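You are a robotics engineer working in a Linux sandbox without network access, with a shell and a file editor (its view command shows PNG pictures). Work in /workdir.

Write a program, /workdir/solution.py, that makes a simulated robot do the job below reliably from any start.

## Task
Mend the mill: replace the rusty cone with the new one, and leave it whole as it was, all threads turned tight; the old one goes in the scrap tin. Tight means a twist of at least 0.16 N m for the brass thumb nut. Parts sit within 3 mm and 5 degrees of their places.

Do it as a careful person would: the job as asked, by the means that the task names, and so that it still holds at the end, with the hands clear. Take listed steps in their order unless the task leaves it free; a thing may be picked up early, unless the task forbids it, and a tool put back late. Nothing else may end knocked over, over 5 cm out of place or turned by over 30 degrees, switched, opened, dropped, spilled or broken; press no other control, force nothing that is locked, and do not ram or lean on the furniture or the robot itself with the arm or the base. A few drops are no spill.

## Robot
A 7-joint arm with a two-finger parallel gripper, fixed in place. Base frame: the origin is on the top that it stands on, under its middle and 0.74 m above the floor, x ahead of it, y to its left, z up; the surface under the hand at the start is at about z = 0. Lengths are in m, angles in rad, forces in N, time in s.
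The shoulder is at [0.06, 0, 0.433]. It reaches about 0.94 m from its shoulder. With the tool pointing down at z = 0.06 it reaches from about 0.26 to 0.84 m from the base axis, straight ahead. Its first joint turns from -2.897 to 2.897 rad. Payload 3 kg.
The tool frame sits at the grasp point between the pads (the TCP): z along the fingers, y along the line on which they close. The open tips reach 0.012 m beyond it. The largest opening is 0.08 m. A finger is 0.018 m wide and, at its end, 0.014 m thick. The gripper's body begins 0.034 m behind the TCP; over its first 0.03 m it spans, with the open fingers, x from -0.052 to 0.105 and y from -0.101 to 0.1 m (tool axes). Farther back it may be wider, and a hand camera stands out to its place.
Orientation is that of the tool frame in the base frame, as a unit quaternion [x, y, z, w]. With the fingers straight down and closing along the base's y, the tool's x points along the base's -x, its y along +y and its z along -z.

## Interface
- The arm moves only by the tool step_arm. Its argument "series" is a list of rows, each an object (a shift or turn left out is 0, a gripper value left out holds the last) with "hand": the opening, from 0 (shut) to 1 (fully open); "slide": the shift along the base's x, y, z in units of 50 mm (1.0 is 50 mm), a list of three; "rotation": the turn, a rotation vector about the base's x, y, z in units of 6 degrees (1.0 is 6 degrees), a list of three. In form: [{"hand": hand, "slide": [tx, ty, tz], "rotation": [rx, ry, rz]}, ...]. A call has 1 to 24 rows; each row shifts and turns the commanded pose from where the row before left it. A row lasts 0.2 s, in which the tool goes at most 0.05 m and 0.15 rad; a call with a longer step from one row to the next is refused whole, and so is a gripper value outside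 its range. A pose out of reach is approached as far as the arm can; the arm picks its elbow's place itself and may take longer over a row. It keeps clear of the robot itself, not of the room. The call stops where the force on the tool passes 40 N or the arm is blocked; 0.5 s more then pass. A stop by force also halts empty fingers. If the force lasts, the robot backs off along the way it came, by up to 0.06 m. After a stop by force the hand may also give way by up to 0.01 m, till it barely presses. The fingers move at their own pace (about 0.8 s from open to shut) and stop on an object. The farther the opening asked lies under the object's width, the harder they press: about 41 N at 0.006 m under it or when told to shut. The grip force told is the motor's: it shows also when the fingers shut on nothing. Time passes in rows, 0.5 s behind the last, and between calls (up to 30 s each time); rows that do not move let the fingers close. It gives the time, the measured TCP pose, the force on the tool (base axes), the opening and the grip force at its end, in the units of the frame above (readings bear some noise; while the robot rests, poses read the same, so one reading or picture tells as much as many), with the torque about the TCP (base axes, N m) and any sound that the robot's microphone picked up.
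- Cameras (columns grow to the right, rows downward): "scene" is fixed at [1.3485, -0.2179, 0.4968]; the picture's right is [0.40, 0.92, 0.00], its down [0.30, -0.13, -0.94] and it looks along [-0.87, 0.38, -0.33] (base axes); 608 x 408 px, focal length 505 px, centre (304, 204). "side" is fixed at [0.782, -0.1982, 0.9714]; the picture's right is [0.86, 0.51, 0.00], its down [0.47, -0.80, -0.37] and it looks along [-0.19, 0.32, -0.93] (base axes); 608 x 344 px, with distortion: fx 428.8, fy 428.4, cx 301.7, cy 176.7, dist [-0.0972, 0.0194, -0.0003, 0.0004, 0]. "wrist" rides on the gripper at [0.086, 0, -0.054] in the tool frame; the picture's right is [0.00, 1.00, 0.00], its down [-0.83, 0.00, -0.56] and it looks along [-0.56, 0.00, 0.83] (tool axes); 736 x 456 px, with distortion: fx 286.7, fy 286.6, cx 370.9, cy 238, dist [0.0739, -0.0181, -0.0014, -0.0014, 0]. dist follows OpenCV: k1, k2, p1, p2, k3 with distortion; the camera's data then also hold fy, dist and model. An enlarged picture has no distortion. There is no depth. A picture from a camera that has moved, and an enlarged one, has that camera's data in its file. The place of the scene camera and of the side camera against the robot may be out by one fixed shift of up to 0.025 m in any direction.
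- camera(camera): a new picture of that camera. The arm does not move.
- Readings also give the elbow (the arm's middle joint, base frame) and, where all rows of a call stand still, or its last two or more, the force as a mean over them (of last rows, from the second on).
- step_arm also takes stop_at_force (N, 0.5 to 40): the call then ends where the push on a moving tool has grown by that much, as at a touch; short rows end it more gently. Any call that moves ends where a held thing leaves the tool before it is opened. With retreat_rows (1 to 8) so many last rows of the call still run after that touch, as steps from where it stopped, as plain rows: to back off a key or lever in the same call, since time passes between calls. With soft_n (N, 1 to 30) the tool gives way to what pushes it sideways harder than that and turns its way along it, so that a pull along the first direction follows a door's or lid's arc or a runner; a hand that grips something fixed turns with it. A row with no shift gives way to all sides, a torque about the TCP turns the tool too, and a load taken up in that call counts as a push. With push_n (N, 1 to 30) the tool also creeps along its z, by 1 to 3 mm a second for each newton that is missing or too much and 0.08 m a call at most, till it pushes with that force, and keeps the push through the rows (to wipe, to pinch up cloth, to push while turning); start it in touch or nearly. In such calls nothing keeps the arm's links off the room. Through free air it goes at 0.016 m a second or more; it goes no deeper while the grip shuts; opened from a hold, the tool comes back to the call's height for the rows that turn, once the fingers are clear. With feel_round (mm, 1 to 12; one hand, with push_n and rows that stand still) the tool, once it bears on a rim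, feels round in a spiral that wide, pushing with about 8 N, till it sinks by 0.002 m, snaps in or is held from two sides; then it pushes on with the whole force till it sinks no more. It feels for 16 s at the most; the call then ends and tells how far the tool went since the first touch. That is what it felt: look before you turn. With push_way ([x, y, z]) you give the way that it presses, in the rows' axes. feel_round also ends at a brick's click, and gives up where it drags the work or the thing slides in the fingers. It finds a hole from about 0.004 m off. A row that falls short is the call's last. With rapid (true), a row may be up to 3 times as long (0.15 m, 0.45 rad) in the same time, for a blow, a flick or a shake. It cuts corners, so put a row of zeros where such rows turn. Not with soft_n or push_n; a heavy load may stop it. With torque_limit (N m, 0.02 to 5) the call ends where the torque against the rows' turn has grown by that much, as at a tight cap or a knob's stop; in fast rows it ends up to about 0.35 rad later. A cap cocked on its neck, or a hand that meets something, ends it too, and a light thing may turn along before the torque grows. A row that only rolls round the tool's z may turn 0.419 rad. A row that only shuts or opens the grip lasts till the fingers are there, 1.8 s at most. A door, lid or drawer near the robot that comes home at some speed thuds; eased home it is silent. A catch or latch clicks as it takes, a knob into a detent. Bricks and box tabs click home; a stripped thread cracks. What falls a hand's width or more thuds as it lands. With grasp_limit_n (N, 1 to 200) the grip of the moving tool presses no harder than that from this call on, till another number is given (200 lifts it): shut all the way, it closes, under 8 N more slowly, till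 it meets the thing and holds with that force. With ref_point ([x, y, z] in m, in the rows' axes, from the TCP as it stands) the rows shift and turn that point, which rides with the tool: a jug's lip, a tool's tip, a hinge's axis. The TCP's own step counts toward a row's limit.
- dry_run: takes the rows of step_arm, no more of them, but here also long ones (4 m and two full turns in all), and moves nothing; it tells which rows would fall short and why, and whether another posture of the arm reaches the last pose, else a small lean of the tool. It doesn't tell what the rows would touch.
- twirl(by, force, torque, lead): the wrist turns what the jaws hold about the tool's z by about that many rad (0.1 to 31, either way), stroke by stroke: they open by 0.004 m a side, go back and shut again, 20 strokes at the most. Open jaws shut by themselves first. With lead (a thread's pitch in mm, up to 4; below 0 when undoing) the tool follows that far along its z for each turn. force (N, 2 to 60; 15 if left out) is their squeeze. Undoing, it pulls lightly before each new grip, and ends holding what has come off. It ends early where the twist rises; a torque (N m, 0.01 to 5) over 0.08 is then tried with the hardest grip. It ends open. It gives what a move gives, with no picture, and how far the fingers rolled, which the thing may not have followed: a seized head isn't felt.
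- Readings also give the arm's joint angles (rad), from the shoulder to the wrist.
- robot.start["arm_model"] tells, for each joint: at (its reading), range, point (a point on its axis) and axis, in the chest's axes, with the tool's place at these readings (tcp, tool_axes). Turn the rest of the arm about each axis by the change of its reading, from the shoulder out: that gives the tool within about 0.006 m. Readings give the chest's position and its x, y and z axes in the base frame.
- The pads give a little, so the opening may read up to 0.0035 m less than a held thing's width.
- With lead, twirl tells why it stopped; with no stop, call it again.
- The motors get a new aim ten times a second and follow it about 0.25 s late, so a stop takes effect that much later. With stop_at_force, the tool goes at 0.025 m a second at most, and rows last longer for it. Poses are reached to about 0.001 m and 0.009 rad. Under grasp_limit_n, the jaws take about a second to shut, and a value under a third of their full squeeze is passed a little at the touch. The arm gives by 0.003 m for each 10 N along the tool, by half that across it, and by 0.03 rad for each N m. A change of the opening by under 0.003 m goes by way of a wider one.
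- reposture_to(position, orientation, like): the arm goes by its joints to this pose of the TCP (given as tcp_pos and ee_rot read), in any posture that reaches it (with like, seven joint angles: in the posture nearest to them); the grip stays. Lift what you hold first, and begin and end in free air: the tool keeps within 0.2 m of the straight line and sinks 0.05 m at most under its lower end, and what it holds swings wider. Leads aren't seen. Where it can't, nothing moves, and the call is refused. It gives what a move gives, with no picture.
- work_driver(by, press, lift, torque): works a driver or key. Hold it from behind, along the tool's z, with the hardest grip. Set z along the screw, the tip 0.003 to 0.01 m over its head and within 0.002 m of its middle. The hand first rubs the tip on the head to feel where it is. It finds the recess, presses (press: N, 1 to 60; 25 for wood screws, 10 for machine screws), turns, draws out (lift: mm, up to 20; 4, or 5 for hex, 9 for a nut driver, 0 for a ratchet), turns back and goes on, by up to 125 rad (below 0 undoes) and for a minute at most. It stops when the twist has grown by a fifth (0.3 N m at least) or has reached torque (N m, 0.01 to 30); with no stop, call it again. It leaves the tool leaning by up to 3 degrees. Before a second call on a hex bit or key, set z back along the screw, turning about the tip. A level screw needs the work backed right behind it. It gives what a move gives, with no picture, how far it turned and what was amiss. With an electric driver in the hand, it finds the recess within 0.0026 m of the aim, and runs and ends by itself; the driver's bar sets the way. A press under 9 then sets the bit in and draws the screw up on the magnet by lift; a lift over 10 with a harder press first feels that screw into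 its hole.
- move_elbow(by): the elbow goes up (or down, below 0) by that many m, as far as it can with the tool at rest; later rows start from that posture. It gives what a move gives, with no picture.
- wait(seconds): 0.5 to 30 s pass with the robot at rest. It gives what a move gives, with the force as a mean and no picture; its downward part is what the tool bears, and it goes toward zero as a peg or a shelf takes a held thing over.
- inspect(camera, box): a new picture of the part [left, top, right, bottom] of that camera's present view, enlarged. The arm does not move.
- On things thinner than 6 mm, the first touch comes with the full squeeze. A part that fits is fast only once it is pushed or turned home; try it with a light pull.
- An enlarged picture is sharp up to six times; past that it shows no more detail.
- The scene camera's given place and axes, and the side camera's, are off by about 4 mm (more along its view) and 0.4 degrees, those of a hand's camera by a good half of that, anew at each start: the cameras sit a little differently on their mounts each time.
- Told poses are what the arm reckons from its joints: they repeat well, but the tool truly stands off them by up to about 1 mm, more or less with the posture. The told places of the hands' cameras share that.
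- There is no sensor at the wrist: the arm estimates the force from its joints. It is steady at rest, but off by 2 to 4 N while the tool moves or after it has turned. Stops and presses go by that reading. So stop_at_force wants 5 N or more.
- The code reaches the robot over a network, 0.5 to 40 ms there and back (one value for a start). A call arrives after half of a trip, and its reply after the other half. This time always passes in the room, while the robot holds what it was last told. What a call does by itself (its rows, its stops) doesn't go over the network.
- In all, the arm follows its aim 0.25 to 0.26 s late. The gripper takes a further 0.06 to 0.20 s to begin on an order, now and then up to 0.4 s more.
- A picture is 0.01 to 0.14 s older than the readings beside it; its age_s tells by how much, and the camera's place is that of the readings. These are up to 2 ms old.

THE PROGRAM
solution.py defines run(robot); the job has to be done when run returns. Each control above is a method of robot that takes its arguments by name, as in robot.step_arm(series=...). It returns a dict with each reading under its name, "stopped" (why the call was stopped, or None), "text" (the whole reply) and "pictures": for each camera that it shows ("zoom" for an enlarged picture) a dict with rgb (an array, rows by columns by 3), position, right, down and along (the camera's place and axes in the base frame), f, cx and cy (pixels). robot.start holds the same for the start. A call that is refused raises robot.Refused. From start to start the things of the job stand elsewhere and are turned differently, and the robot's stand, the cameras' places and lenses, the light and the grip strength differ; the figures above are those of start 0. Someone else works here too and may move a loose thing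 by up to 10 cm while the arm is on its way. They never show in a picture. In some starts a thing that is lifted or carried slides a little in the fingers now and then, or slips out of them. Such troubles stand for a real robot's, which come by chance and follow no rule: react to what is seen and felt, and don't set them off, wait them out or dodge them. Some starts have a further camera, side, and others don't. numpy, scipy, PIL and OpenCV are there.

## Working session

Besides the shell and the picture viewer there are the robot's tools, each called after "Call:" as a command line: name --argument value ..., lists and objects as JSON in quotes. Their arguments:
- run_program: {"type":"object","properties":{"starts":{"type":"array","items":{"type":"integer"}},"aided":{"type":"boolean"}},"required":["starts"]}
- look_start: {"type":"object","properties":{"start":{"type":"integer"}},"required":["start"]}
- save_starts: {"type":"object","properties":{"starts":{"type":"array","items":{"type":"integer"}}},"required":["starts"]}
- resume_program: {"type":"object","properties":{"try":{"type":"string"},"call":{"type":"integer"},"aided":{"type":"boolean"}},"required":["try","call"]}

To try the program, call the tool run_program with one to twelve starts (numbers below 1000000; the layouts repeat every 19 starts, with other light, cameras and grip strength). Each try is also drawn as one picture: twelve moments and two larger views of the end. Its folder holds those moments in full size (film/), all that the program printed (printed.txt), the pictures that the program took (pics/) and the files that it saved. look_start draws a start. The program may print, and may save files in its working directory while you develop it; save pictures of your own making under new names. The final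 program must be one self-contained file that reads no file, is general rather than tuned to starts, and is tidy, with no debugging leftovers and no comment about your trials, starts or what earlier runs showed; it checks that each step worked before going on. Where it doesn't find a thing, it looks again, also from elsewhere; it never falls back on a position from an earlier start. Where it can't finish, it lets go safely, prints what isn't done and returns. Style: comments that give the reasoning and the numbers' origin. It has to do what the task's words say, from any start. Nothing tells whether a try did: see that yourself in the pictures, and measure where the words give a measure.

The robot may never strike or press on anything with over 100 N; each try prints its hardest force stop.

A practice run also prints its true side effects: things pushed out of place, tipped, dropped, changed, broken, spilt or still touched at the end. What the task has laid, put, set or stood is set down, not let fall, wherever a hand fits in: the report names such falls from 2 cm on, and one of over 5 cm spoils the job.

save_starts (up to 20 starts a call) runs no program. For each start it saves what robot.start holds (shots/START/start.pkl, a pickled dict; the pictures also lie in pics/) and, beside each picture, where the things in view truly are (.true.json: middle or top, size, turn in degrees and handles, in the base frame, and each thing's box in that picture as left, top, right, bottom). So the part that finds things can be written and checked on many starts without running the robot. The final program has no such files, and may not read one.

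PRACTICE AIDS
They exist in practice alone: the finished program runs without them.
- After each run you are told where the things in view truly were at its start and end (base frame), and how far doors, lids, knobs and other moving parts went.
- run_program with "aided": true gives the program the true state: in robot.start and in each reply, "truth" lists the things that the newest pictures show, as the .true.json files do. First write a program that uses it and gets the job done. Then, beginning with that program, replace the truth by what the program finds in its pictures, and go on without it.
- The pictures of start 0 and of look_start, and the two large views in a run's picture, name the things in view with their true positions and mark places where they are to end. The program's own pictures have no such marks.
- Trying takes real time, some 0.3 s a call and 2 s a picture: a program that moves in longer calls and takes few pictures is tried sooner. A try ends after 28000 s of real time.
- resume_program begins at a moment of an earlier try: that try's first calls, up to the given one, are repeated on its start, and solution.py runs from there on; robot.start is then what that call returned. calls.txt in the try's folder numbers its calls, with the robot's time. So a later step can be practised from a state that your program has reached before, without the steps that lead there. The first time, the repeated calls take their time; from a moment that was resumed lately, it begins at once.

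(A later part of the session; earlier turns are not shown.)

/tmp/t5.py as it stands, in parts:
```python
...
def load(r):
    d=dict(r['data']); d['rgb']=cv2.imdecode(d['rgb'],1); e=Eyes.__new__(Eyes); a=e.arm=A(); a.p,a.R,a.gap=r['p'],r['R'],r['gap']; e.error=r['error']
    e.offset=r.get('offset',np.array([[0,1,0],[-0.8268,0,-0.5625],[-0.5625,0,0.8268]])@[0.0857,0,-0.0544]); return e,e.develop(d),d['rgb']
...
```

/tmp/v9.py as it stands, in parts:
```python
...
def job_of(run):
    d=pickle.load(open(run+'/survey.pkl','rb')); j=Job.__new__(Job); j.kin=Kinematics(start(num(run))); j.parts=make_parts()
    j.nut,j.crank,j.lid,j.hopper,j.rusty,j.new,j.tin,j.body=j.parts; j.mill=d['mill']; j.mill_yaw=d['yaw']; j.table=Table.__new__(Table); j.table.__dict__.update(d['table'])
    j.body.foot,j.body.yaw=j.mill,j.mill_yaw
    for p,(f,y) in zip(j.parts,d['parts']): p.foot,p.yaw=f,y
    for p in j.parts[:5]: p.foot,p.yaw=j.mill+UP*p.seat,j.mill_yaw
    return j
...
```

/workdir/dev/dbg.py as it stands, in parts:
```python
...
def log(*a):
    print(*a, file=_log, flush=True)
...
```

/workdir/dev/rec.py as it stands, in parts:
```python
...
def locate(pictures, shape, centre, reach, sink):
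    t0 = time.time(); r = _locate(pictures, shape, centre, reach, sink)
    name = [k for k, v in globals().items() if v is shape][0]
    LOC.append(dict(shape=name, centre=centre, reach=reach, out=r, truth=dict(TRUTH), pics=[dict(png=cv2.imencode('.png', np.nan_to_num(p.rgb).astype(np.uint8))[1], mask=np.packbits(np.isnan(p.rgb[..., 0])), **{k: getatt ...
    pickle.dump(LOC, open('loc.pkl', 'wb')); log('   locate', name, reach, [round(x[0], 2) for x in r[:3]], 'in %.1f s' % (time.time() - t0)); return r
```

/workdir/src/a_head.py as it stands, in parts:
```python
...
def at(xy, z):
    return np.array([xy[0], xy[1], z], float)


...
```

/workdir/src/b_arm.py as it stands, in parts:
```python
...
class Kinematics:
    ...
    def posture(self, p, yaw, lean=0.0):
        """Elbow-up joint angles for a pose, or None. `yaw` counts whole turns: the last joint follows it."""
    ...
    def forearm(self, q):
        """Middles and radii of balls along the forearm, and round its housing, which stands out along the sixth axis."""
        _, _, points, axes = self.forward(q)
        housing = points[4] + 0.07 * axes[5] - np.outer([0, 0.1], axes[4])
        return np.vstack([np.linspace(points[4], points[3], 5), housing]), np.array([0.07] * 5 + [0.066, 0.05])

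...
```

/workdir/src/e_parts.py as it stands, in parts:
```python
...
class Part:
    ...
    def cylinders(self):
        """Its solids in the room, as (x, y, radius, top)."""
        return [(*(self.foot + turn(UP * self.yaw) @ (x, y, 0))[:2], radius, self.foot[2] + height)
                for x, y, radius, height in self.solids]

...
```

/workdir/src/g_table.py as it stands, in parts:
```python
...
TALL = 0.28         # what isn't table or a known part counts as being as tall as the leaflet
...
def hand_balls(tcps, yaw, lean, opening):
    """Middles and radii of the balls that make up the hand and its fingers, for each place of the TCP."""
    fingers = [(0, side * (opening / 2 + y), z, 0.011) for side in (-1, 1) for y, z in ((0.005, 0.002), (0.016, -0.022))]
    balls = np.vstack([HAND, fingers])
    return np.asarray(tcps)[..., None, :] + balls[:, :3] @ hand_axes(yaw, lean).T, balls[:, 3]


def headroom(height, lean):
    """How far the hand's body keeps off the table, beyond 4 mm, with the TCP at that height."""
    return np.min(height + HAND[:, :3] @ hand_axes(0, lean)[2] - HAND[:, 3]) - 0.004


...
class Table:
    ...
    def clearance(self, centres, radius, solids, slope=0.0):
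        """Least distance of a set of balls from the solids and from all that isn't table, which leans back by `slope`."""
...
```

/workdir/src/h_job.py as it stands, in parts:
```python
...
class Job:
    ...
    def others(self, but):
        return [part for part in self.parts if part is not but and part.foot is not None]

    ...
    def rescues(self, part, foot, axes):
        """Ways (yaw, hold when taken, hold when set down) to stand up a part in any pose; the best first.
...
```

```bash
cd /workdir && for s in 19 24 29 34; do echo "== $s"; grep -n -B4 'FAIL Blocked' runs/039_start$s/log.txt | cut -c1-130 | sed 's/np.float64//g' | tail -22; done; cat src/d_fit.py | sed -n 95,235p
```

```text
== 19
83-   close look crank [0.2349 0.2093 0.    ] [(0.3), (0.29), (0.29)]
84-   locate CRANK_SHAPE 0.03 [(0.36), (0.35), (0.34)] in 6.1 s
85-   close look crank [0.2142 0.227  0.    ] [(0.36), (0.35), (0.34)]
86:DROPTEST crank way FAIL Blocked('the arm cannot reach [ 0.456 -0.054  0.3  at [ 0.188 -0.01   0.01 ] tilt 163 z [-0.023, 0.043]
--
204-pick hopper  -> True t 1388.9 real 1168
205-   best yaw hopper [0.049 0.254 0.036]
206-parking_place   -> (array([ 0.595 , -0.0446,  0.    ]), (0.2540716945770978)) t 1388.9 real 1168
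207-   # brass hopper HELD [-0.0152  0.0409  0.0191] yaw -12 tilt 1 t 1392.6
208:DROPTEST hopper tin FAIL Blocked('the arm cannot reach [0.733 0.102 0.252]' at [ 0.133 -0.032  0.228] tilt 1 z [0.204, 0.252]
--
249-   locate CONE_SHAPE 0.03 [(0.45), (0.41), (0.37)] in 3.1 s
250-   close look rusty cone [0.4164 0.3113 0.    ] [(0.45), (0.41), (0.37)]
251-   locate CONE_SHAPE 0.03 [(0.42), (0.4), (0.39)] in 2.8 s
252-   close look rusty cone [0.4229 0.3106 0.    ] [(0.42), (0.4), (0.39)]
253:DROPTEST rusty cone way FAIL Blocked('the arm cannot reach [-0.136  0.349  0.3  at [-0.053 -0.319 -0.727] tilt 97 z [-0.75, -0
--
326-   locate CONE_SHAPE 0.03 [(0.41), (0.4), (0.36)] in 3.6 s
327-   close look new cone [0.4128 0.2969 0.    ] [(0.41), (0.4), (0.36)]
328-   locate CONE_SHAPE 0.03 [(0.39), (0.34), (0.33)] in 3.4 s
329-   close look new cone [0.1738 0.2311 0.    ] [(0.39), (0.34), (0.33)]
330:DROPTEST new cone tilt FAIL Blocked('the arm cannot reach [ 0.38 -0.24  0.3 ]' at [ 0.077 -0.091  0.014] tilt 96 z [-0.016, 0.
== 24
148-   locate CRANK_SHAPE 0.03 [(0.41), (0.38), (0.35)] in 5.7 s
149-   close look crank [0.1864 0.2469 0.    ] [(0.41), (0.38), (0.35)]
150-   locate CRANK_SHAPE 0.03 [(0.44), (0.39), (0.35)] in 6.6 s
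151-   close look crank [0.1593 0.2482 0.    ] [(0.44), (0.39), (0.35)]
152:DROPTEST crank way FAIL Blocked('the arm cannot reach [-0.117  0.359  0.3  at [0.129 0.116 0.014] tilt 90 z [-0.003, 0.031]
--
328-   locate CONE_SHAPE 0.15 [(0.48), (0.42), (0.41)] in 4.6 s
329-   locate CONE_SHAPE 0.03 [(0.37), (0.37), (0.36)] in 3.0 s
330-   close look rusty cone [0.3363 0.4902 0.    ] [(0.37), (0.37), (0.36)]
331-   locate CONE_SHAPE 0.15 [(0.51), (0.51), (0.45)] in 4.6 s
332:DROPTEST rusty cone tilt FAIL Blocked('the arm cannot reach [-0.108  0.363  0.3  at [0.194 0.032 0.013] tilt 97 z [-0.01, 0.03
--
390-parking_place   -> (array([0.3032, 0.2336, 0.    ]), (-0.05317757935762524)) t 2080.4 real 1705
391-touched    [0.3801 0.4114 0.0225] yaw -33.0 F [-1.1, 1.5, 0.7] gap 0.0396 q [0.9 0.8 0.  2.2 0.2 0.2 1.3] t 2094.0 stopped in 
392-rescue new cone   -> False t 2094.0 real 1711
393-   locate CONE_SHAPE 0.15 [(0.67), (0.45), (0.39)] in 5.2 s
394:DROPTEST new cone tilt FAIL Blocked('the arm cannot reach [-0.26  0.24  0.3 ]' at [ 0.12  -0.05   0.013] tilt 97 z [-0.01, 0.0
== 29
55-   locate NUT_SHAPE 0.03 [(0.29), (0.27), (0.26)] in 1.6 s
56-   close look nut [ 0.4758 -0.0083  0.    ] [(0.29), (0.27), (0.26)]
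57-   locate NUT_SHAPE 0.15 [(0.41), (0.35), (0.33)] in 1.4 s
58-   locate NUT_SHAPE 0.15 [(0.3), (0.21), 0.0] in 1.1 s
59:DROPTEST nut way FAIL Blocked('the arm cannot reach [0.459 0.024 0.3  ]' at [-0.042 -0.069  0.014] tilt 55 z [-0.007, 0.035]
--
345-  check lid moved [0. 0.] err [ 106.9 -193.4] yaw err 0.0 share 0.00
346-pick lid  -> False t 1269.6 real 981
347-   locate LID_SHAPE 0.15 [(0.17), (0.15), (0.15)] in 7.0 s
348-   locate LID_SHAPE 0.15 [(0.67), (0.52), (0.32)] in 6.1 s
349:DROPTEST lid plate FAIL Blocked('the arm cannot reach [ 0.457 -0.047  0.3  at [-0.272  0.103  0.012] tilt 0 z [0.0, 0.023]
350-   best yaw hopper [ 0.049 -0.785  0.079]
351:DROPTEST hopper way FAIL Blocked('the arm cannot reach [-0.17  -0.005  0.33 at [-0.     0.     0.117] tilt 0 z [0.093, 0.14]
== 34
544-   best yaw hopper [0.036 0.293 0.03 ]
545-   best yaw hopper [0.028 0.293 0.012]
546-parking_place   -> (array([0.2247, 0.2427, 0.    ]), (0.29298964713541875)) t 1292.0 real 1096
547-   # brass hopper HELD [-0.0154  0.0418  0.0199] yaw 124 tilt 0 t 1295.7
548:DROPTEST hopper tin FAIL Blocked('the arm cannot reach [0.601 0.365 0.252]' at [0.202 0.066 0.228] tilt 0 z [0.204, 0.252]
--
591-   locate CONE_SHAPE 0.15 [(0.43), (0.36), (0.3)] in 4.3 s
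592-   locate CONE_SHAPE 0.15 [(0.49), (0.45), (0.38)] in 4.7 s
593-   locate CONE_SHAPE 0.03 [(0.38), (0.37), (0.34)] in 3.0 s
594-   close look rusty cone [0.2247 0.2666 0.    ] [(0.38), (0.37), (0.34)]
595:DROPTEST rusty cone way FAIL Blocked('the arm cannot reach [ 0.459 -0.02   0.3  at [0.057 0.001 0.125] tilt 0 z [0.08, 0.17]
--
643-   locate CONE_SHAPE 0.03 [(0.39), (0.38), (0.35)] in 3.6 s
644-   close look new cone [0.1852 0.4244 0.    ] [(0.39), (0.38), (0.35)]
645-   locate CONE_SHAPE 0.03 [(0.42), (0.35), (0.34)] in 3.6 s
646-   close look new cone [0.2472 0.2585 0.    ] [(0.42), (0.35), (0.34)]
647:DROPTEST new cone tilt FAIL Blocked('the arm cannot reach [ 0.443 -0.114  0.3  at [ 0.157 -0.025  0.014] tilt 96 z [-0.016, 0.
            normals /= np.linalg.norm(normals, axis=1)[:, None]
            normals *= np.sign(np.sum(normals * (points - loop.mean(0)), 1))[:, None]
            found += [(point, normal, cue) for point, normal, spot in zip(points, normals, flat(points + 0.001 * normals))
                      if all(cv2.pointPolygonTest(other, spot.tolist(), False) < 0 for other in others)]
        points, outward, cues = np.array(found).transpose(1, 0, 2)
        outward = outward * [1, 1, 0] / np.linalg.norm(outward[:, :2], axis=1)[:, None]
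        return Edges(points, outward, cues, np.zeros(len(points)))


def contrast(rgb, pixel, normal, cue):
    """Change of colour across an edge at these pixels, in grey levels over 3 px."""
    def colour(where):
        where = where.astype(np.float32)
        return cv2.remap(rgb, where[..., 0], where[..., 1], cv2.INTER_LINEAR, borderValue=(np.nan,) * 3)
    step = np.nan_to_num(colour(pixel - 1.5 * normal) - colour(pixel + 1.5 * normal))
    return np.where(cue.any(-1), np.sum(step * cue, -1), np.linalg.norm(step, axis=-1))


def trace(picture, points, normal, cue, reach):
    """The pixel of the strongest edge within `reach` px across each point, and whether it is a real one."""
    offsets = np.arange(-reach, reach + 0.1, 0.5)
    pixel = picture.pixel(points)
    profile = contrast(picture.blurred(1.0), pixel + offsets[:, None, None] * normal, normal, cue)
    best = np.clip(profile.argmax(0), 1, len(offsets) - 2)
    before, peak, after = (profile[best + shift, np.arange(len(points))] for shift in (-1, 0, 1))
    real = (peak > 7) & (peak >= before) & (peak >= after)      # grain stays under 7 grey levels
    between = 0.25 * (after - before) / np.maximum(2 * peak - before - after, 1e-6)
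    return pixel + (offsets[best] + np.clip(between, -0.5, 0.5))[:, None] * normal, real


def fit(picture, edges, pose, spans):
    """Fit pose(x) = (foot, axes) to the picture: x is searched over +-spans, then refined.

    Gives x and the share of the edge points that lie on an edge of the picture.
    """
    x = np.zeros(len(spans))
    shown, normal = edges.seen(picture, *pose(x))
    if len(normal) < 12:
        return x, 0.0

    def pixel(x):
        foot, axes = pose(x)
        return picture.pixel(foot + shown.points @ axes.T)

    # Over a few millimetres each pixel moves in step with x, so one slope serves the whole search.
    # Its steps move the edges by 3 px, the width over which `contrast` responds.
    slope = np.array([(pixel(move) - pixel(-move)) / 2e-4 for move in 1e-4 * np.eye(len(x))])
    steps = 3 / (np.percentile(np.abs(np.sum(slope * normal, 2)), 90, axis=1) + 1e-9)
    counts = np.minimum(np.round(spans / steps), 40).astype(int)
    trials = (np.indices(2 * counts + 1).reshape(len(x), -1).T - counts) * spans / np.maximum(counts, 1)
    start, scores = pixel(x), []
    for batch in np.array_split(trials, len(trials) // 4000 + 1):
        across = contrast(picture.blurred(1.6), start + np.tensordot(batch, slope, 1), normal, shown.cue)
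        scores.append(np.clip(across, -10, 25).mean(1))
    x = trials[np.concatenate(scores).argmax()]

    for reach in (5, 3, 2.5):
        foot, axes = pose(x)
        shown, normal = edges.seen(picture, foot, axes)
        if len(normal) < 12:
            return x, 0.0
        found, real = trace(picture, foot + shown.points @ axes.T, normal, shown.cue, reach)

        def misses(x):
            return np.where(real, np.sum((pixel(x) - found) * normal, 1), 0)

        x = least_squares(lambda y: np.r_[misses(y), 0.1 * (y - x) / steps], x, loss="cauchy", x_scale=steps).x
    return x, np.mean(real & (np.abs(misses(x)) < 2))


def refine(pictures, shape, foot, axes):
    """Fit a shape's whole pose to several pictures. Gives the share of its outline found, its foot and its axes."""
    middle, spread = shape.middle, np.array([0.003] * 3 + [0.1] * 3)
    for reach in (10, 8, 5, 3, 3):
        found, centre = [], foot + axes @ middle
        for picture in pictures:
            shown, normal = shape.posed(foot - centre, axes, picture.position - centre).seen(picture, centre, np.eye(3))
            if len(normal) > 8:
                found.append((picture, shown.points, normal, *trace(picture, centre + shown.points, normal, shown.cue, reach)))
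        if len(found) < 2:
            return 0.0, foot, axes
        real = np.concatenate([view[-1] for view in found])

        def misses(x):
            return real * np.concatenate([np.sum((picture.pixel(centre + x[:3] + points @ turn(x[3:]).T) - pixel) * normal, 1)
                                          for picture, points, normal, pixel, _ in found])

        x = least_squares(lambda y: np.r_[misses(y), y / spread], np.zeros(6), loss="cauchy", f_scale=reach / 3, x_scale=spread).x
        axes = turn(x[3:]) @ axes
        foot = centre + x[:3] - axes @ middle
    return np.mean(real & (np.abs(misses(x)) < 2)), foot, axes


def sightings(pictures, model, poses, centre, reach, step, cap, least=0.4, count=2):
    """The best separate places (foot, axes) within `reach` of `centre` for a model in one of the poses (shift, axes).

    The score is the mean contrast of its edges, in all pictures that show most of them, as a share of `cap`.
    """
    places, border = grid(centre, reach, step, centre[2]), int(0.11 / step)
    size = len(places)
    total, views = np.zeros((2, len(poses), size, size), np.float32)
    for picture in pictures:
        layers, toward = {}, (picture.position - places).astype(np.float32)
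        for index, pose in enumerate(poses):
            edges, score, number = model.posed(*pose, picture.position - centre), 0, 0
            for point, outward, cue, side in zip(*edges.fields()):
                # Seen from straight above at an edge's own height, moving the part only shifts that edge.
                height = round(point[2] / step) * step
                if height not in layers:
                    layers[height] = picture.sample(grid(centre, (size // 2 + border) * step, step, centre[2] + height), 0.7)
                (i, j), (k, m) = np.round(point[:2] / step + [-outward[:2], outward[:2]]).astype(int) + border
                change = layers[height][i:i + size, j:j + size] - layers[height][k:k + size, m:m + size]
                change = change @ cue.astype(np.float32) if cue.any() else np.linalg.norm(change, axis=-1)
                shown = np.isfinite(change)
                if side:
                    shown &= side * (toward @ outward.astype(np.float32)) > 0
                score, number = score + np.where(shown, np.clip(change / cap, -0.5, 1), 0), number + shown
            enough = number >= 0.6 * np.sum(1 - np.abs(edges.side) / 2)
            total[index] += np.where(enough, score / np.maximum(number, 1), 0)
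            views[index] += enough
    scores = total / (views + 0.1)
    best, which = scores.max(0), scores.argmax(0)
    tops = sorted(map(tuple, np.argwhere((best == ndimage.maximum_filter(best, 9)) & (best > least))), key=lambda top: -best[top])
    return [(places[top] + poses[which[top]][0], poses[which[top]][1]) for top in tops[:count]]


def upright(turns):
    """Poses of a standing part, 10 degrees apart, of which `turns` look alike (0: all)."""
    return [(np.zeros(3), turn(UP * yaw)) for yaw in np.arange(36 // (turns or 36)) * deg(10)]


def locate(pictures, shape, centre, reach, sink):
    """The poses (share found, foot, axes) that a part which may lean or lie has near `centre`, the likeliest first."""
    found = []
    for tilt in shape.tilts:
        turned = [axes @ turn(deg(tilt)) for _, axes in upright(0 if shape.round and tilt[1] in (0, 180) else 1)]
        for pose in sightings(pictures, shape, [(shape.resting(axes), axes) for axes in turned], centre, reach, 0.003, 30, 0.25):
            found.append(refine(pictures, shape, *pose))
    # Seen from above, a part looks much the same either way up; but the wrong way up it sinks into the ground.
    found = [pose for pose in found if pose[1][2] + (shape.points @ pose[2][2]).min() > centre[2] - sink]
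    return sorted(found, key=lambda pose: -pose[0])
```

```bash
cd /workdir && f(){ sed -n "$2,$3p" runs/039_start$1/log.txt | sed 's/np.float64//g; s/  */ /g' | cut -c1-190 | grep -v 'best yaw'; }; echo ==19 new cone; n=$(grep -n 'new cone tilt fell' runs/039_start19/log.txt | cut -d: -f1); f 19 $n $((n+36)); echo ==34 new cone;  n=$(grep -n 'new cone tilt fell' runs/039_start34/log.txt | cut -d: -f1); f 34 $n $((n+30))
```

```text
==19 new cone
DROPTEST new cone tilt fell at [ 0.077 -0.091 0.014] tilt 96 z [-0.016, 0.043]
DROP [ 0.6098 -0.0146 0.2061] yaw -0.2 F [-1.2, -0.6, -1.8] gap 0.0381 q [ 0.1 0.4 -0.1 2.2 0.1 0.6 -0.1] t 1824.4 
 locate CONE_SHAPE 0.15 [(0.49), (0.49), (0.48)] in 4.7 s
 locate CONE_SHAPE 0.03 [(0.43), (0.42), (0.35)] in 3.3 s
 close look new cone [0.732 0.1112 0. ] [(0.43), (0.42), (0.35)]
 locate CONE_SHAPE 0.03 [(0.55), (0.4), (0.39)] in 2.9 s
 close look new cone [0.6265 0.0364 0. ] [(0.55), (0.4), (0.39)]
 pose new cone [0.6712 0.0359 0.0191] tilt 92
 TRUE new cone [0.627, 0.029, 0.014] -80.0 96 [-0.016, 0.043]
rescue new cone -> False t 1874.1 real 1551
 locate CONE_SHAPE 0.03 [(0.49), (0.36), (0.34)] in 3.5 s
 close look new cone [0.6021 0.0406 0. ] [(0.49), (0.36), (0.34)]
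 pose new cone [0.55 0.1204 0.083 ] tilt 0
 TRUE new cone [0.627, 0.029, 0.014] -80.0 96 [-0.016, 0.043]
width [0.5498 0.1203 0.1586] yaw 187.5 F [2.4, 2.1, -0.4] gap 0.0078 q [ 0.4 0.4 -0.1 2.4 0.1 0.4 -3.1] t 1923.9 
pick new cone -> False t 1925.0 real 1581
 locate CONE_SHAPE 0.15 [(0.66), (0.49), (0.38)] in 5.1 s
 locate CONE_SHAPE 0.03 [(0.56), (0.45), (0.44)] in 3.2 s
 close look new cone [0.6303 0.0378 0. ] [(0.56), (0.45), (0.44)]
 pose new cone [0.6717 0.0352 0.019 ] tilt 92
 TRUE new cone [0.627, 0.029, 0.014] -80.0 96 [-0.016, 0.043]
rescue new cone -> False t 1946.1 real 1604
 locate CONE_SHAPE 0.03 [(0.53), (0.46), (0.46)] in 3.8 s
 close look new cone [0.6134 0.0371 0. ] [(0.53), (0.46), (0.46)]
 pose new cone [0.6714 0.0345 0.0187] tilt 93
 TRUE new cone [0.627, 0.029, 0.014] -80.0 96 [-0.016, 0.043]
rescue new cone -> False t 1972.7 real 1624
 locate CONE_SHAPE 0.15 [(0.54), (0.49), (0.47)] in 5.3 s
 locate CONE_SHAPE 0.03 [(0.4), (0.4), (0.38)] in 3.6 s
 close look new cone [ 0.6012 -0.0482 0. ] [(0.4), (0.4), (0.38)]
 locate CONE_SHAPE 0.15 [(0.5), (0.47), (0.44)] in 5.1 s
 locate CONE_SHAPE 0.03 [(0.35), (0.33), (0.32)] in 3.7 s
 close look new cone [ 0.5295 -0.0436 0. ] [(0.35), (0.33), (0.32)]
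 locate CONE_SHAPE 0.03 [(0.45), (0.41), (0.41)] in 3.6 s
 close look new cone [0.5512 0.036 0. ] [(0.45), (0.41), (0.41)]
 locate CONE_SHAPE 0.15 [(0.55), (0.47), (0.43)] in 4.9 s
==34 new cone
DROPTEST new cone tilt fell at [ 0.157 -0.025 0.014] tilt 96 z [-0.016, 0.043]
DROP [0.5096 0.2722 0.2049] yaw -0.2 F [0.1, -0.7, 0.7] gap 0.0381 q [ 0.5 0.3 0. 2.3 -0. 0.5 0.6] t 1752.2 
 locate CONE_SHAPE 0.15 [(0.53), (0.52), (0.47)] in 4.8 s
 locate CONE_SHAPE 0.03 [(0.46), (0.39), (0.37)] in 2.9 s
 close look new cone [0.4424 0.3838 0. ] [(0.46), (0.39), (0.37)]
 locate CONE_SHAPE 0.03 [(0.52), (0.36), (0.34)] in 3.1 s
 close look new cone [0.5284 0.3104 0. ] [(0.52), (0.36), (0.34)]
 locate CONE_SHAPE 0.03 [(0.48), (0.34), (0.31)] in 3.3 s
 close look new cone [0.4895 0.305 0. ] [(0.48), (0.34), (0.31)]
 locate CONE_SHAPE 0.15 [(0.48), (0.47), (0.39)] in 4.4 s
 locate CONE_SHAPE 0.03 [(0.36), (0.36), (0.32)] in 3.3 s
 close look new cone [0.4758 0.3306 0. ] [(0.36), (0.36), (0.32)]
 pose new cone [0.3747 0.3327 0.083 ] tilt 0
 TRUE new cone [0.532, 0.308, 0.014] 119.0 96 [-0.016, 0.043]
width [0.3745 0.3328 0.158 ] yaw -0.2 F [0.6, 0.2, -3.0] gap 0.0077 q [ 0.8 0.3 -0. 2.5 0. 0.3 0.8] t 1895.0 
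pick new cone -> False t 1896.0 real 1583
 locate CONE_SHAPE 0.15 [(0.42), (0.42), (0.42)] in 5.5 s
 locate CONE_SHAPE 0.15 [(0.44), (0.4), (0.4)] in 5.0 s
 locate CONE_SHAPE 0.15 [(0.5), (0.36), (0.32)] in 5.6 s
 locate CONE_SHAPE 0.15 [(0.44), (0.41), (0.29)] in 5.2 s
 locate CONE_SHAPE 0.15 [(0.41), (0.4), (0.39)] in 4.9 s
 locate CONE_SHAPE 0.15 [(0.47), (0.45), (0.42)] in 5.3 s
 locate CONE_SHAPE 0.03 [(0.34), (0.33), (0.29)] in 3.6 s
 close look new cone [0.2294 0.2467 0. ] [(0.34), (0.33), (0.29)]
 locate CONE_SHAPE 0.15 [(0.54), (0.48), (0.41)] in 5.4 s
 locate CONE_SHAPE 0.03 [(0.44), (0.38), (0.37)] in 3.7 s
 close look new cone [0.6106 0.4984 0. ] [(0.44), (0.38), (0.37)]
 locate CONE_SHAPE 0.03 [(0.35), (0.34), (0.31)] in 3.7 s
 close look new cone [0.5775 0.5175 0. ] [(0.35), (0.34), (0.31)]
 locate CONE_SHAPE 0.15 [(0.48), (0.39), (0.36)] in 5.4 s
```

```bash
cd /workdir && cat > /tmp/case.sh <<'E'
#!/bin/bash
# run start 'pattern' nlines
n=$(grep -n "$3" runs/$1_start$2/log.txt | head -1 | cut -d: -f1); sed -n "$n,$((n+$4))p" runs/$1_start$2/log.txt | sed 's/np.float64//g; s/  */ /g' | grep -v 'best yaw\|locate.* 0.03 ' | cut -c1-${5:-170}
E
chmod +x /tmp/case.sh; echo == crank24; /tmp/case.sh 039 24 'crank way fell' 22; echo == lid24; /tmp/case.sh 039 24 'lid tin fell' 26; echo == rusty24; /tmp/case.sh 039 24 'rusty cone tilt fell' 26; echo == new24; /tmp/case.sh 039 24 'new cone tilt fell' 30
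```

```text
== crank24
DROPTEST crank way fell at [0.129 0.116 0.014] tilt 90 z [-0.003, 0.031]
DROP [0.1983 0.3677 0.2447] yaw 45.3 F [1.6, -1.3, -0.2] gap 0.0372 q [ 1.2 -0.1 0. 2.7 0. 0.5 0.4] t 453.3 
 pose crank [0.1982 0.3686 0.157 ] tilt 0
 TRUE mill crank [0.327, 0.485, 0.014] 90.0 90 [-0.003, 0.031]
 # rusty cone MOVED [0.198 0.368 0.128] by [0. 0. 0.] yaw 33 tilt 0 t 479.2 tcp [0.1983 0.3691 0.1716] gap 0.0132
width [0.1983 0.3691 0.1716] yaw 33.0 F [-0.5, -1.3, 1.5] gap 0.0132 q [ 1.3 0.2 -0.1 2.7 0. 0.2 0.6] t 479.2 
pick crank -> False t 480.1 real 423
 locate CRANK_SHAPE 0.15 [(0.63), (0.6), (0.52)] in 9.1 s
 close look crank [0.3305 0.4966 0. ] [(0.65), (0.43), (0.41)]
 pose crank [0.3472 0.4526 0.013 ] tilt 90
 TRUE mill crank [0.327, 0.485, 0.014] 90.0 90 [-0.003, 0.031]
rescue crank -> False t 506.3 real 457
 close look crank [0.3409 0.4947 0. ] [(0.65), (0.4), (0.4)]
 pose crank [0.3473 0.4525 0.0126] tilt 89
 TRUE mill crank [0.327, 0.485, 0.014] 90.0 90 [-0.003, 0.031]
rescue crank -> False t 534.3 real 479
 close look crank [0.3451 0.4969 0. ] [(0.63), (0.44), (0.42)]
 pose crank [0.3468 0.4523 0.0135] tilt 89
 TRUE mill crank [0.327, 0.485, 0.014] 90.0 90 [-0.003, 0.031]
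== lid24
DROPTEST lid tin fell at [0.203 0.098 0.03 ] tilt 32 z [-0.013, 0.073]
DROP [0.4035 0.4764 0.0631] yaw 45.0 F [1.7, 1.2, 0.2] gap 0.0414 q [ 1. 0.8 -0.1 2. 0.2 0.4 0. ] t 787.5 
 locate LID_SHAPE 0.15 [(0.93), (0.93), (0.42)] in 7.0 s
 close look lid [0.4019 0.47 0. ] [(0.84), (0.83), (0.36)]
 pose lid [0.4034 0.4743 0.0211] tilt 33
 TRUE hopper lid [0.401, 0.467, 0.03] 37.0 32 [-0.013, 0.073]
rescue lid -> False t 817.8 real 695
 close look lid [0.4019 0.47 0. ] [(0.85), (0.85), (0.37)]
 pose lid [0.4034 0.4743 0.0208] tilt 33
 TRUE hopper lid [0.401, 0.467, 0.03] 37.0 32 [-0.013, 0.073]
rescue lid -> False t 845.5 real 716
 locate LID_SHAPE 0.15 [(0.27), (0.26), (0.25)] in 6.7 s
 locate LID_SHAPE 0.15 [(0.29), (0.23), (0.22)] in 7.1 s
 locate LID_SHAPE 0.15 [(0.24), (0.22), (0.22)] in 6.9 s
 locate LID_SHAPE 0.15 [(0.23), (0.21), (0.21)] in 6.6 s
 locate LID_SHAPE 0.15 [(0.23), (0.23), (0.2)] in 7.6 s
 locate LID_SHAPE 0.15 [(0.28), (0.24), (0.22)] in 6.9 s
 locate LID_SHAPE 0.15 [(0.36), (0.36), (0.33)] in 7.0 s
 locate LID_SHAPE 0.15 [(0.28), (0.26), (0.25)] in 6.8 s
 locate LID_SHAPE 0.15 [(0.25), (0.22), (0.2)] in 6.2 s
 locate LID_SHAPE 0.15 [(0.32), (0.3), (0.29)] in 6.1 s
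 locate LID_SHAPE 0.15 [(0.22), (0.2), (0.19)] in 6.5 s
 locate LID_SHAPE 0.15 [(0.16), (0.11), (0.1)] in 6.4 s
 locate LID_SHAPE 0.15 [(0.16), (0.15), (0.15)] in 6.2 s
 locate LID_SHAPE 0.15 [(0.22), (0.21), (0.21)] in 6.2 s
== rusty24
DROPTEST rusty cone tilt fell at [0.194 0.032 0.013] tilt 97 z [-0.01, 0.035]
DROP [0.4084 0.3383 0.2045] yaw 139.1 F [-1.6, 1.0, -0.7] gap 0.0387 q [ 1. 0.2 -0.2 2.4 0.1 0.4 -1.7] t 1653.5 
 locate CONE_SHAPE 0.15 [(0.76), (0.74), (0.55)] in 4.3 s
 close look rusty cone [0.3948 0.4002 0. ] [(0.64), (0.53), (0.38)]
 pose rusty cone [0.4305 0.3786 0.0196] tilt 98
 TRUE rusty cone [0.392, 0.401, 0.013] -32.0 97 [-0.01, 0.035]
 askew rusty cone yaw, lean, last [-32.2299 0. 80. ] [0.3786 0.4114 0.0155] [-0.0147 0. 0.0651]
parking_place -> (array([0.3032, 0.2336, 0. ]), (-0.03891822883283558)) t 1688.2 real 1419
touched [0.3795 0.4118 0.0237] yaw -32.2 F [-0.7, 0.4, 2.0] gap 0.0398 q [ 1. 0.8 -0. 2.2 0.1 0.2 1.4] t 1701.2 stopped in row 12: the force on the tool changed by as muc
rescue rusty cone -> False t 1701.2 real 1424
 close look rusty cone [0.3949 0.4002 0. ] [(0.64), (0.56), (0.38)]
 pose rusty cone [0.4305 0.3786 0.0196] tilt 97
 TRUE rusty cone [0.392, 0.401, 0.013] -32.0 97 [-0.01, 0.035]
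 askew rusty cone yaw, lean, last [-32.257 0. 80. ] [0.3785 0.4114 0.0155] [-0.0148 0. 0.0651]
== new24
DROPTEST new cone tilt fell at [ 0.12 -0.05 0.013] tilt 97 z [-0.01, 0.035]
DROP [0.2879 0.4589 0.2056] yaw 0.1 F [-0.8, 2.2, 0.5] gap 0.0387 q [ 1.3 0.3 -0.1 2.4 0.1 0.5 1. ] t 1919.0 
 locate CONE_SHAPE 0.15 [(0.65), (0.4), (0.36)] in 5.3 s
 close look new cone [0.3943 0.4003 0. ] [(0.56), (0.42), (0.38)]
 pose new cone [0.4299 0.3781 0.0184] tilt 97
 TRUE new cone [0.318, 0.319, 0.013] -143.0 97 [-0.01, 0.035]
 askew new cone yaw, lean, last [-32.3211 2.5 80. ] [0.3779 0.411 0.0155] [-0.0162 0. 0.0654]
parking_place -> (array([0.3032, 0.2336, 0. ]), (-0.04051122297036547)) t 1948.9 real 1609
touched [0.3788 0.4117 0.023 ] yaw -32.1 F [0.9, -0.1, 1.3] gap 0.0396 q [ 0.8 0.8 0.1 2.2 -0.1 0.2 1.5] t 1963.0 stopped in row 12: the force on the tool changed by as m
rescue new cone -> False t 1963.0 real 1617
 locate CONE_SHAPE 0.15 [(0.49), (0.45), (0.45)] in 5.3 s
 close look new cone [0.1055 0.4822 0. ] [(0.45), (0.37), (0.36)]
 locate CONE_SHAPE 0.15 [(0.74), (0.74), (0.47)] in 5.1 s
 close look new cone [0.3953 0.4003 0. ] [(0.6), (0.5), (0.36)]
 pose new cone [0.4305 0.3776 0.0188] tilt 97
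 TRUE new cone [0.318, 0.319, 0.013] -143.0 97 [-0.01, 0.035]
 askew new cone yaw, lean, last [-33.1381 2.5 80. ] [0.379 0.4112 0.0155] [-0.0165 0. 0.0653]
```

```bash
cd /workdir && cat dev/off.py /tmp/v9.py /tmp/ed.py; sed -n 1,94p src/d_fit.py
```

```text
import sys, json, glob, re, pickle, os
def src(*names):
    g = {}
    exec(compile(''.join(open('/workdir/src/%s.py' % n).read() for n in names), 'src', 'exec'), g); return g
import numpy as np, cv2
np.set_printoptions(precision=4, suppress=True, linewidth=190)
def data(path):
    c = json.load(open(path.replace('.png', '.json'))); c['rgb'] = cv2.imread(path)[:, :, ::-1].copy(); return c
def truths(s):
    th = {}
    for f in glob.glob(f'/workdir/shots/{s%19}/pics/*.true.json'):
        for t in json.load(open(f))['things']: th[t['name']] = t
    return th
def start(s): return pickle.load(open(f'/workdir/shots/{s%19}/start.pkl', 'rb'))
def tagged(run):
    """pictures of a survey run by tag"""
    files = sorted(f for f in glob.glob(run + '/pics/*.png') if 'scene' not in f and 'side' not in f and '/000_' not in f)
    tags = [l.split()[1] for l in open(run + '/log.txt') if l.startswith('PIC')]
    out = {}
    for f, t in zip(files, tags): out.setdefault(t, []).append(f)
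    return out
RUNS = sorted(glob.glob('/workdir/runs/01[78]_start*'), key=lambda r: int(r.split('start')[-1]))
def num(r): return int(r.split('start')[-1])
def sheet(tiles, cols, out='/workdir/m.png', scale=1):
    tiles = [np.clip(t, 0, 255).astype(np.uint8) if t.ndim == 3 else np.dstack([np.clip(t, 0, 255).astype(np.uint8)] * 3) for t in tiles]
    h = max(t.shape[0] for t in tiles); w = max(t.shape[1] for t in tiles)
    tiles = [np.pad(t, ((0, h - t.shape[0] + 2), (0, w - t.shape[1] + 2), (0, 0))) for t in tiles]
    while len(tiles) % cols: tiles.append(0 * tiles[0])
    im = np.vstack([np.hstack(tiles[i:i + cols]) for i in range(0, len(tiles), cols)])[:, :, ::-1]
    if scale != 1: im = cv2.resize(im, None, fx=scale, fy=scale, interpolation=cv2.INTER_AREA if scale < 1 else cv2.INTER_LINEAR)
    cv2.imwrite(out, im)
import sys; sys.path.insert(0,'/workdir/dev')
from off import *
import time
G=src('a_head','b_arm','c_picture','d_fit','e_parts','f_eyes','g_table','h_job'); G['log']=lambda *a:None; globals().update(G)
def job_of(run):
    d=pickle.load(open(run+'/survey.pkl','rb')); j=Job.__new__(Job); j.kin=Kinematics(start(num(run))); j.parts=make_parts()
    j.nut,j.crank,j.lid,j.hopper,j.rusty,j.new,j.tin,j.body=j.parts; j.mill=d['mill']; j.mill_yaw=d['yaw']; j.table=Table.__new__(Table); j.table.__dict__.update(d['table'])
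    j.body.foot,j.body.yaw=j.mill,j.mill_yaw
    for p,(f,y) in zip(j.parts,d['parts']): p.foot,p.yaw=f,y
    for p in j.parts[:5]: p.foot,p.yaw=j.mill+UP*p.seat,j.mill_yaw
    return j
def runs():
    R={}
    for f in sorted(glob.glob('/workdir/runs/0*/survey.pkl')): R[num(f[:-11])%19]=f[:-11]
    return [R[k] for k in sorted(R)]
def plan(run):
    j=job_of(run); s='%2d'%(num(run)%19); t0=time.time()
    for p in j.parts[:4]:
        h=Hold(p,p.grip.lean); S=j.solids(p,False)
        y=j.way_to_grip(h,p.foot,p.yaw,S) if p is not j.nut else j.kin.bearing(j.mill)-ROLLS[2]
        if y is None: s+=' | NO PICK '+p.name; break
        r=j.judge(h,p.foot,y,S)[0]; h.twist=p.twist=wrap(p.yaw-y); p.foot=None; pl=j.parking_place(h,y)
        if not pl: s+=' | NO PARK '+p.name; break
        r2=j.judge(h,*pl,j.solids(p)); p.foot,p.yaw=pl[0],pl[1]+h.twist
        s+=' | %s %3.0f d%3.0f t%4.0f r%3.0f e%.1f'%(p.name[:3],1e3*min(r,.099),1e3*np.linalg.norm(pl[0]-j.mill),np.degrees(pl[1]-y),1e3*min(r2[0],.099),r2[1])
    s+=' | tin %s'%[int(np.degrees(l)) for l in deg([0,-15,-30]) if j.tin_place(Hold(j.rusty,l))][:1]; j.rusty.foot=j.tin.foot
    for p in (j.new,j.hopper,j.lid,j.crank,j.nut):
        h=Hold(p,p.grip.lean); S=j.solids(p); y=j.way_to_grip(h,p.foot,p.yaw,S)
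        s+=' %s'%('NONE' if y is None else '%2.0f'%(1e3*min(j.judge(h,p.foot,y,S)[0],.099))); p.foot=j.mill+UP*p.seat
    return s+' %.0fs'%(time.time()-t0)
if __name__=='__main__':
    from multiprocessing import Pool
    for s in Pool(2).map(plan,runs(),1): print(s)
def sub(f,a,b,n=1):
    f='/workdir/src/'+f+'.py' if '/' not in f else f
    s=open(f).read(); assert a in s,(f,a); open(f,'w').write(s.replace(a,b,n))
def between(f,a,b,new):
    f='/workdir/src/%s.py'%f; s=open(f).read(); i=s.index(a); k=s.index(b,i); open(f,'w').write(s[:i]+new+s[k:])


# ---------------------------------------------------------------------------------------------
# Fitting a part's edges to a picture
# ---------------------------------------------------------------------------------------------

# What tells an edge's inside from its outside, as weights of red, green and blue. ANY takes each change.
BLUE, BRASS, STEEL, DARK, ANY = (-0.7, 0, 0.7), (0.7, 0, -0.7), (-0.9, 0, 0.4), (-0.58,) * 3, (0, 0, 0)


class Edges:
    """Points along edges of a part, in its own frame (origin under its middle, z along its axis)."""

    def __init__(self, points, outward, cue, side):
        self.points, self.outward, self.cue, self.side = points, outward, cue, side

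    @classmethod
    def circle(cls, z, radius, cue, side=0, count=48):
        """`side` 1 is an edge that shows where the wall faces the camera, -1 where it faces away."""
        outward = ring(np.zeros(3), 1.0, count)
        return cls(outward * radius + UP * z, outward, np.tile(cue, (count, 1)), np.full(count, side))

    @classmethod
    def line(cls, start, end, cue, side=0, count=10):
        """The part's inside lies to the left of the way from start to end."""
        outward = np.cross(np.subtract(end, start), UP)
        outward = np.tile(outward / np.linalg.norm(outward), (count, 1))
        return cls(np.linspace(start, end, count), outward, np.tile(cue, (count, 1)), np.full(count, side))

    def fields(self):
        return self.points, self.outward, self.cue, self.side

    def __add__(self, other):
        return Edges(*map(np.concatenate, zip(self.fields(), other.fields())))

    def __getitem__(self, chosen):
        return Edges(*(field[chosen] for field in self.fields()))

    def posed(self, shift, axes, eye):
        """The same edges, turned about the upright and shifted."""
        return Edges(shift + self.points @ axes.T, self.outward @ axes.T, self.cue, self.side)

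    def seen(self, picture, foot, axes):
        """Those that show in the picture with the part at that pose, and their outward normals in it."""
        points, outward = foot + self.points @ axes.T, self.outward @ axes.T
        pixel = picture.pixel(points)
        along = picture.pixel(points + 1e-4 * np.cross(axes[:, 2], outward)) - pixel
        normal = along[:, ::-1] * [1, -1] / (np.linalg.norm(along, axis=1)[:, None] + 1e-9)
        normal *= np.sign(np.sum(normal * (picture.pixel(points + 1e-4 * outward) - pixel), 1))[:, None]
        shown = np.isfinite(picture.sample(points[None])[0, :, 0])
        shown &= self.side * np.sum(outward * (picture.position - points), 1) >= 0
        return self[shown], normal[shown]


class Shape:
    """A part as convex bodies (cue, points), whose outline is known however it lies.

    tilts: the ways in which it comes to rest, in degrees.  rights: from up to this tilt it falls upright.
    top, underside: the circles (cue, height, radius) that mark these faces.
    """

    def __init__(self, tilts, rights, bodies, top=(), underside=()):
        self.tilts, self.rights, self.bodies, self.marks = tilts, deg(rights), bodies, {1: top, -1: underside}
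        self.points = np.vstack([points for _, points in bodies])
        self.middle = self.points.mean(0)
        self.round = np.linalg.norm(self.middle[:2]) < 0.001

    def resting(self, axes):
        """The shift that lays it, so turned, on the ground with its middle over the origin."""
        return -at(axes @ self.middle, (self.points @ axes[2]).min())

    def posed(self, shift, axes, eye):
        """Its outline and its marks as seen from `eye`, a point every 4 mm."""
        view = np.linalg.svd((shift - eye)[None])[2]        # the line of sight and two directions across it

        def flat(points):
            local = (points - eye) @ view.T
            return (local[:, 1:] / np.abs(local[:, :1])).astype(np.float32)

        bodies = [shift + points @ axes.T for _, points in self.bodies]
        outlines = [body[cv2.convexHull(flat(body), returnPoints=False)[:, 0]] for body in bodies]
        loops = [(cue, loop, [flat(other) for other in outlines if other is not loop])
                 for (cue, _), loop in zip(self.bodies, outlines)]
        facing = axes[:, 2] @ (eye - shift) / np.linalg.norm(eye - shift)
        if abs(facing) > 0.35:
            loops += [(cue, shift + ring(UP * z, radius) @ axes.T, []) for cue, z, radius in self.marks[np.sign(facing)]]
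        found = []
        for cue, loop, others in loops:
            sides = np.roll(loop, -1, 0) - loop
            ends = np.cumsum(np.r_[0, np.linalg.norm(np.cross(sides, view[0]), axis=1)])
            lengths = np.linspace(0, ends[-1], max(int(ends[-1] / 0.004), 12), endpoint=False) + 1e-6
            side = np.searchsorted(ends, lengths) - 1
            points = loop[side] + sides[side] * ((lengths - ends[side]) / np.diff(ends)[side])[:, None]
            normals = np.cross(sides[side], points - eye)
```

```bash
cd /workdir && cat > /tmp/v10.py <<'E'
import sys; sys.path.insert(0,'/tmp')
from v9 import *
import v9
run='/workdir/runs/039_start24'; j=job_of(run); L=pickle.load(open(run+'/loc.pkl','rb'))
j.nut.foot=np.array([0.362,0.292,0])
def why(j,hold,foot,yaw,solids):
    tcp=hold.tcp(foot,yaw); ps=[j.kin.posture(at(tcp,z),yaw,hold.lean) for z in (tcp[2],TALL)]
    if ps[0] is None: return 'q0'
    if ps[1] is None: return 'q1'
    if headroom(tcp[2],hold.lean)<0: return 'head'
    hand,fore=hand_balls(tcp,yaw,hold.lean,hold.opening),j.kin.forearm(ps[0])
    out=[]
    for n,b in (('hand',hand),('fore',fore)):
        for i in range(len(b[1])):
            for p in j.others(hold.part):
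                c=j.table.clearance(b[0][i:i+1],b[1][i:i+1],p.cylinders(),0.4)
                if c<0: out.append((round(c*1e3),n,i,p.name))
    return min(out) if out else 'ok'
for name,shape in (('crank','CRANK_SHAPE'),('lid','LID_SHAPE')):
    p=getattr(j,name)
    c=[l for l in L if l['shape']==shape and l['reach']<0.1 and l['out'] and l['out'][0][0]>0.6][0]
    share,foot,axes=c['out'][0]; print(name,foot,axes[:,2])
    old=Job.judge
    def jj(self,hold,foot,yaw,solids):
        print('  yaw %.0f lean %.0f'%(np.degrees(yaw),np.degrees(hold.lean)),why(self,hold,foot,yaw,solids)) if round(np.degrees(hold.lean)*2)%20==0 else None; return old(self,hold,foot,yaw,solids)
    Job.judge=jj; print(len(j.rescues(p,foot,axes))); Job.judge=old; p.foot=None
E
python /tmp/v10.py
```

```text
crank [0.3472 0.4526 0.013 ] [-0.9999 -0.0105  0.0063]
  yaw 181 lean -70 head
  yaw 181 lean -60 head
  yaw 181 lean -50 head
  yaw 181 lean -40 head
  yaw 181 lean -30 (-22, 'hand', 15, 'tin')
  yaw 181 lean -20 (-9, 'hand', 19, 'tin')
  yaw 181 lean -10 (-9, 'hand', 19, 'tin')
  yaw 181 lean 0 (-9, 'hand', 19, 'tin')
  yaw 181 lean 10 (-9, 'hand', 19, 'tin')
  yaw 181 lean 20 (-15, 'fore', 5, 'mill')
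  yaw 181 lean 30 (-15, 'fore', 5, 'mill')
  yaw 181 lean 40 (-19, 'fore', 5, 'rusty cone')
  yaw 181 lean 50 (-23, 'fore', 5, 'lid')
  yaw 181 lean 60 head
  yaw 181 lean 70 q0
  yaw 181 lean 80 q0
  yaw 1 lean -70 q0
  yaw 1 lean -60 q0
  yaw 1 lean -50 q0
  yaw 1 lean -40 q0
  yaw 1 lean -30 q0
  yaw 1 lean -20 q0
  yaw 1 lean -10 (-9, 'hand', 21, 'tin')
  yaw 1 lean 0 (-9, 'hand', 21, 'tin')
  yaw 1 lean 10 (-9, 'hand', 21, 'tin')
  yaw 1 lean 20 (-9, 'hand', 21, 'tin')
  yaw 1 lean 30 (-8, 'hand', 21, 'tin')
  yaw 1 lean 40 (-12, 'hand', 14, 'tin')
  yaw 1 lean 50 (-25, 'hand', 14, 'tin')
  yaw 1 lean 60 head
  yaw 1 lean 70 head
  yaw 1 lean 80 q0
0
lid [0.4034 0.4743 0.0211] [-0.1597 -0.5164  0.8413]
  yaw 253 lean 20 q0
  yaw 253 lean 30 q1
  yaw 253 lean 40 q0
  yaw 73 lean -40 q0
  yaw 73 lean -30 (-10, 'fore', 5, 'hopper')
  yaw 73 lean -20 (-2, 'hand', 21, 'tin')
0
```

```bash
cd /workdir && grep -h 'way fell' runs/03[4-9]_start*/log.txt | sed 's/DROPTEST //; s/  */ /g; s/ way fell at//' | sort | cut -c1-80; grep -c . /dev/null; grep -l 'slipped' runs/0[0-3]*_start*/printed.txt | wc -l
```

```text
crank [ 0.116 -0.327 0.014] tilt 90 z [-0.003, 0.031]
crank [ 0.141 -0.077 0.01 ] tilt 163 z [-0.023, 0.043]
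crank [ 0.188 -0.01 0.01 ] tilt 163 z [-0.023, 0.043]
crank [-0.044 -0.184 0.019] tilt 0 z [0.0, 0.038]
crank [0.026 0.027 0.18 ] tilt 12 z [0.15, 0.209]
crank [0.032 0.01 0.178] tilt 4 z [0.156, 0.2]
crank [0.038 0.003 0.179] tilt 16 z [0.147, 0.211]
crank [0.106 0.202 0.014] tilt 90 z [-0.003, 0.031]
crank [0.129 0.116 0.014] tilt 90 z [-0.003, 0.031]
crank [0.201 0.105 0.014] tilt 90 z [-0.003, 0.031]
hopper [ 0.292 0.333 -0.703] tilt 66 z [-0.758, -0.649]
hopper [ 1.128 -0.983 -0.703] tilt 66 z [-0.763, -0.643]
hopper [-0. -0.001 0.117] tilt 0 z [0.093, 0.14]
hopper [-0. 0.001 0.117] tilt 0 z [0.093, 0.14]
hopper [-0.001 -0.008 0.12 ] tilt 11 z [0.088, 0.153]
hopper [-0.001 0. 0.117] tilt 0 z [0.093, 0.14]
hopper [-0.006 0.008 0.127] tilt 25 z [0.082, 0.173]
hopper [-0.128 -0.031 0.024] tilt 0 z [0.0, 0.047]
hopper [0.001 0. 0.117] tilt 0 z [0.093, 0.14]
hopper [0.19 0.148 0.028] tilt 0 z [0.004, 0.051]
lid [ 0.074 -0.218 0.012] tilt 180 z [0.0, 0.023]
lid [ 0.223 0.128 -0.728] tilt 180 z [-0.74, -0.717]
lid [-0. -0.001 0.146] tilt 0 z [0.134, 0.157]
lid [-0. -0.002 0.146] tilt 0 z [0.134, 0.157]
lid [-0.001 -0.001 0.146] tilt 0 z [0.134, 0.157]
lid [-0.011 -0.133 0.012] tilt 0 z [0.0, 0.023]
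lid [0.087 0.18 0.012] tilt 0 z [0.0, 0.023]
lid [0.105 0.173 0.012] tilt 180 z [0.0, 0.023]
new cone [ 0.071 -0.085 0.045] tilt 0 z [0.0, 0.09]
new cone [-0.092 -0.162 0.045] tilt 0 z [0.0, 0.09]
new cone [-0.115 0.056 0.045] tilt 0 z [0.0, 0.09]
new cone [0.052 0.175 0.045] tilt 0 z [0.0, 0.09]
nut [ 0.075 -1.845 -0.732] tilt 180 z [-0.74, -0.724]
nut [ 0.077 -0.175 0.008] tilt 0 z [0.0, 0.016]
nut [-0. -0. 0.19] tilt 0 z [0.182, 0.198]
nut [-0. -0.001 0.19 ] tilt 0 z [0.182, 0.198]
nut [-0. 0. 0.19] tilt 0 z [0.182, 0.198]
nut [-0. 0.001 0.19 ] tilt 0 z [0.182, 0.198]
nut [-0.001 0. 0.19 ] tilt 0 z [0.182, 0.198]
nut [-0.042 -0.069 0.014] tilt 55 z [-0.007, 0.035]
nut [-0.06 -0.149 0.008] tilt 0 z [0.0, 0.016]
nut [0.088 0.164 0.008] tilt 180 z [0.0, 0.016]
rusty cone [ 0.122 -0.016 0.045] tilt 0 z [0.0, 0.09]
rusty cone [-0.053 -0.319 -0.727] tilt 97 z [-0.75, -0.705]
rusty cone [-0.057 -0.097 0.014] tilt 96 z [-0.016, 0.043]
rusty cone [0.057 0.001 0.125] tilt 0 z [0.08, 0.17]
rusty cone [0.065 0.141 0.013] tilt 97 z [-0.01, 0.035]
rusty cone [0.101 0.248 0.014] tilt 96 z [-0.016, 0.043]
0
16
```

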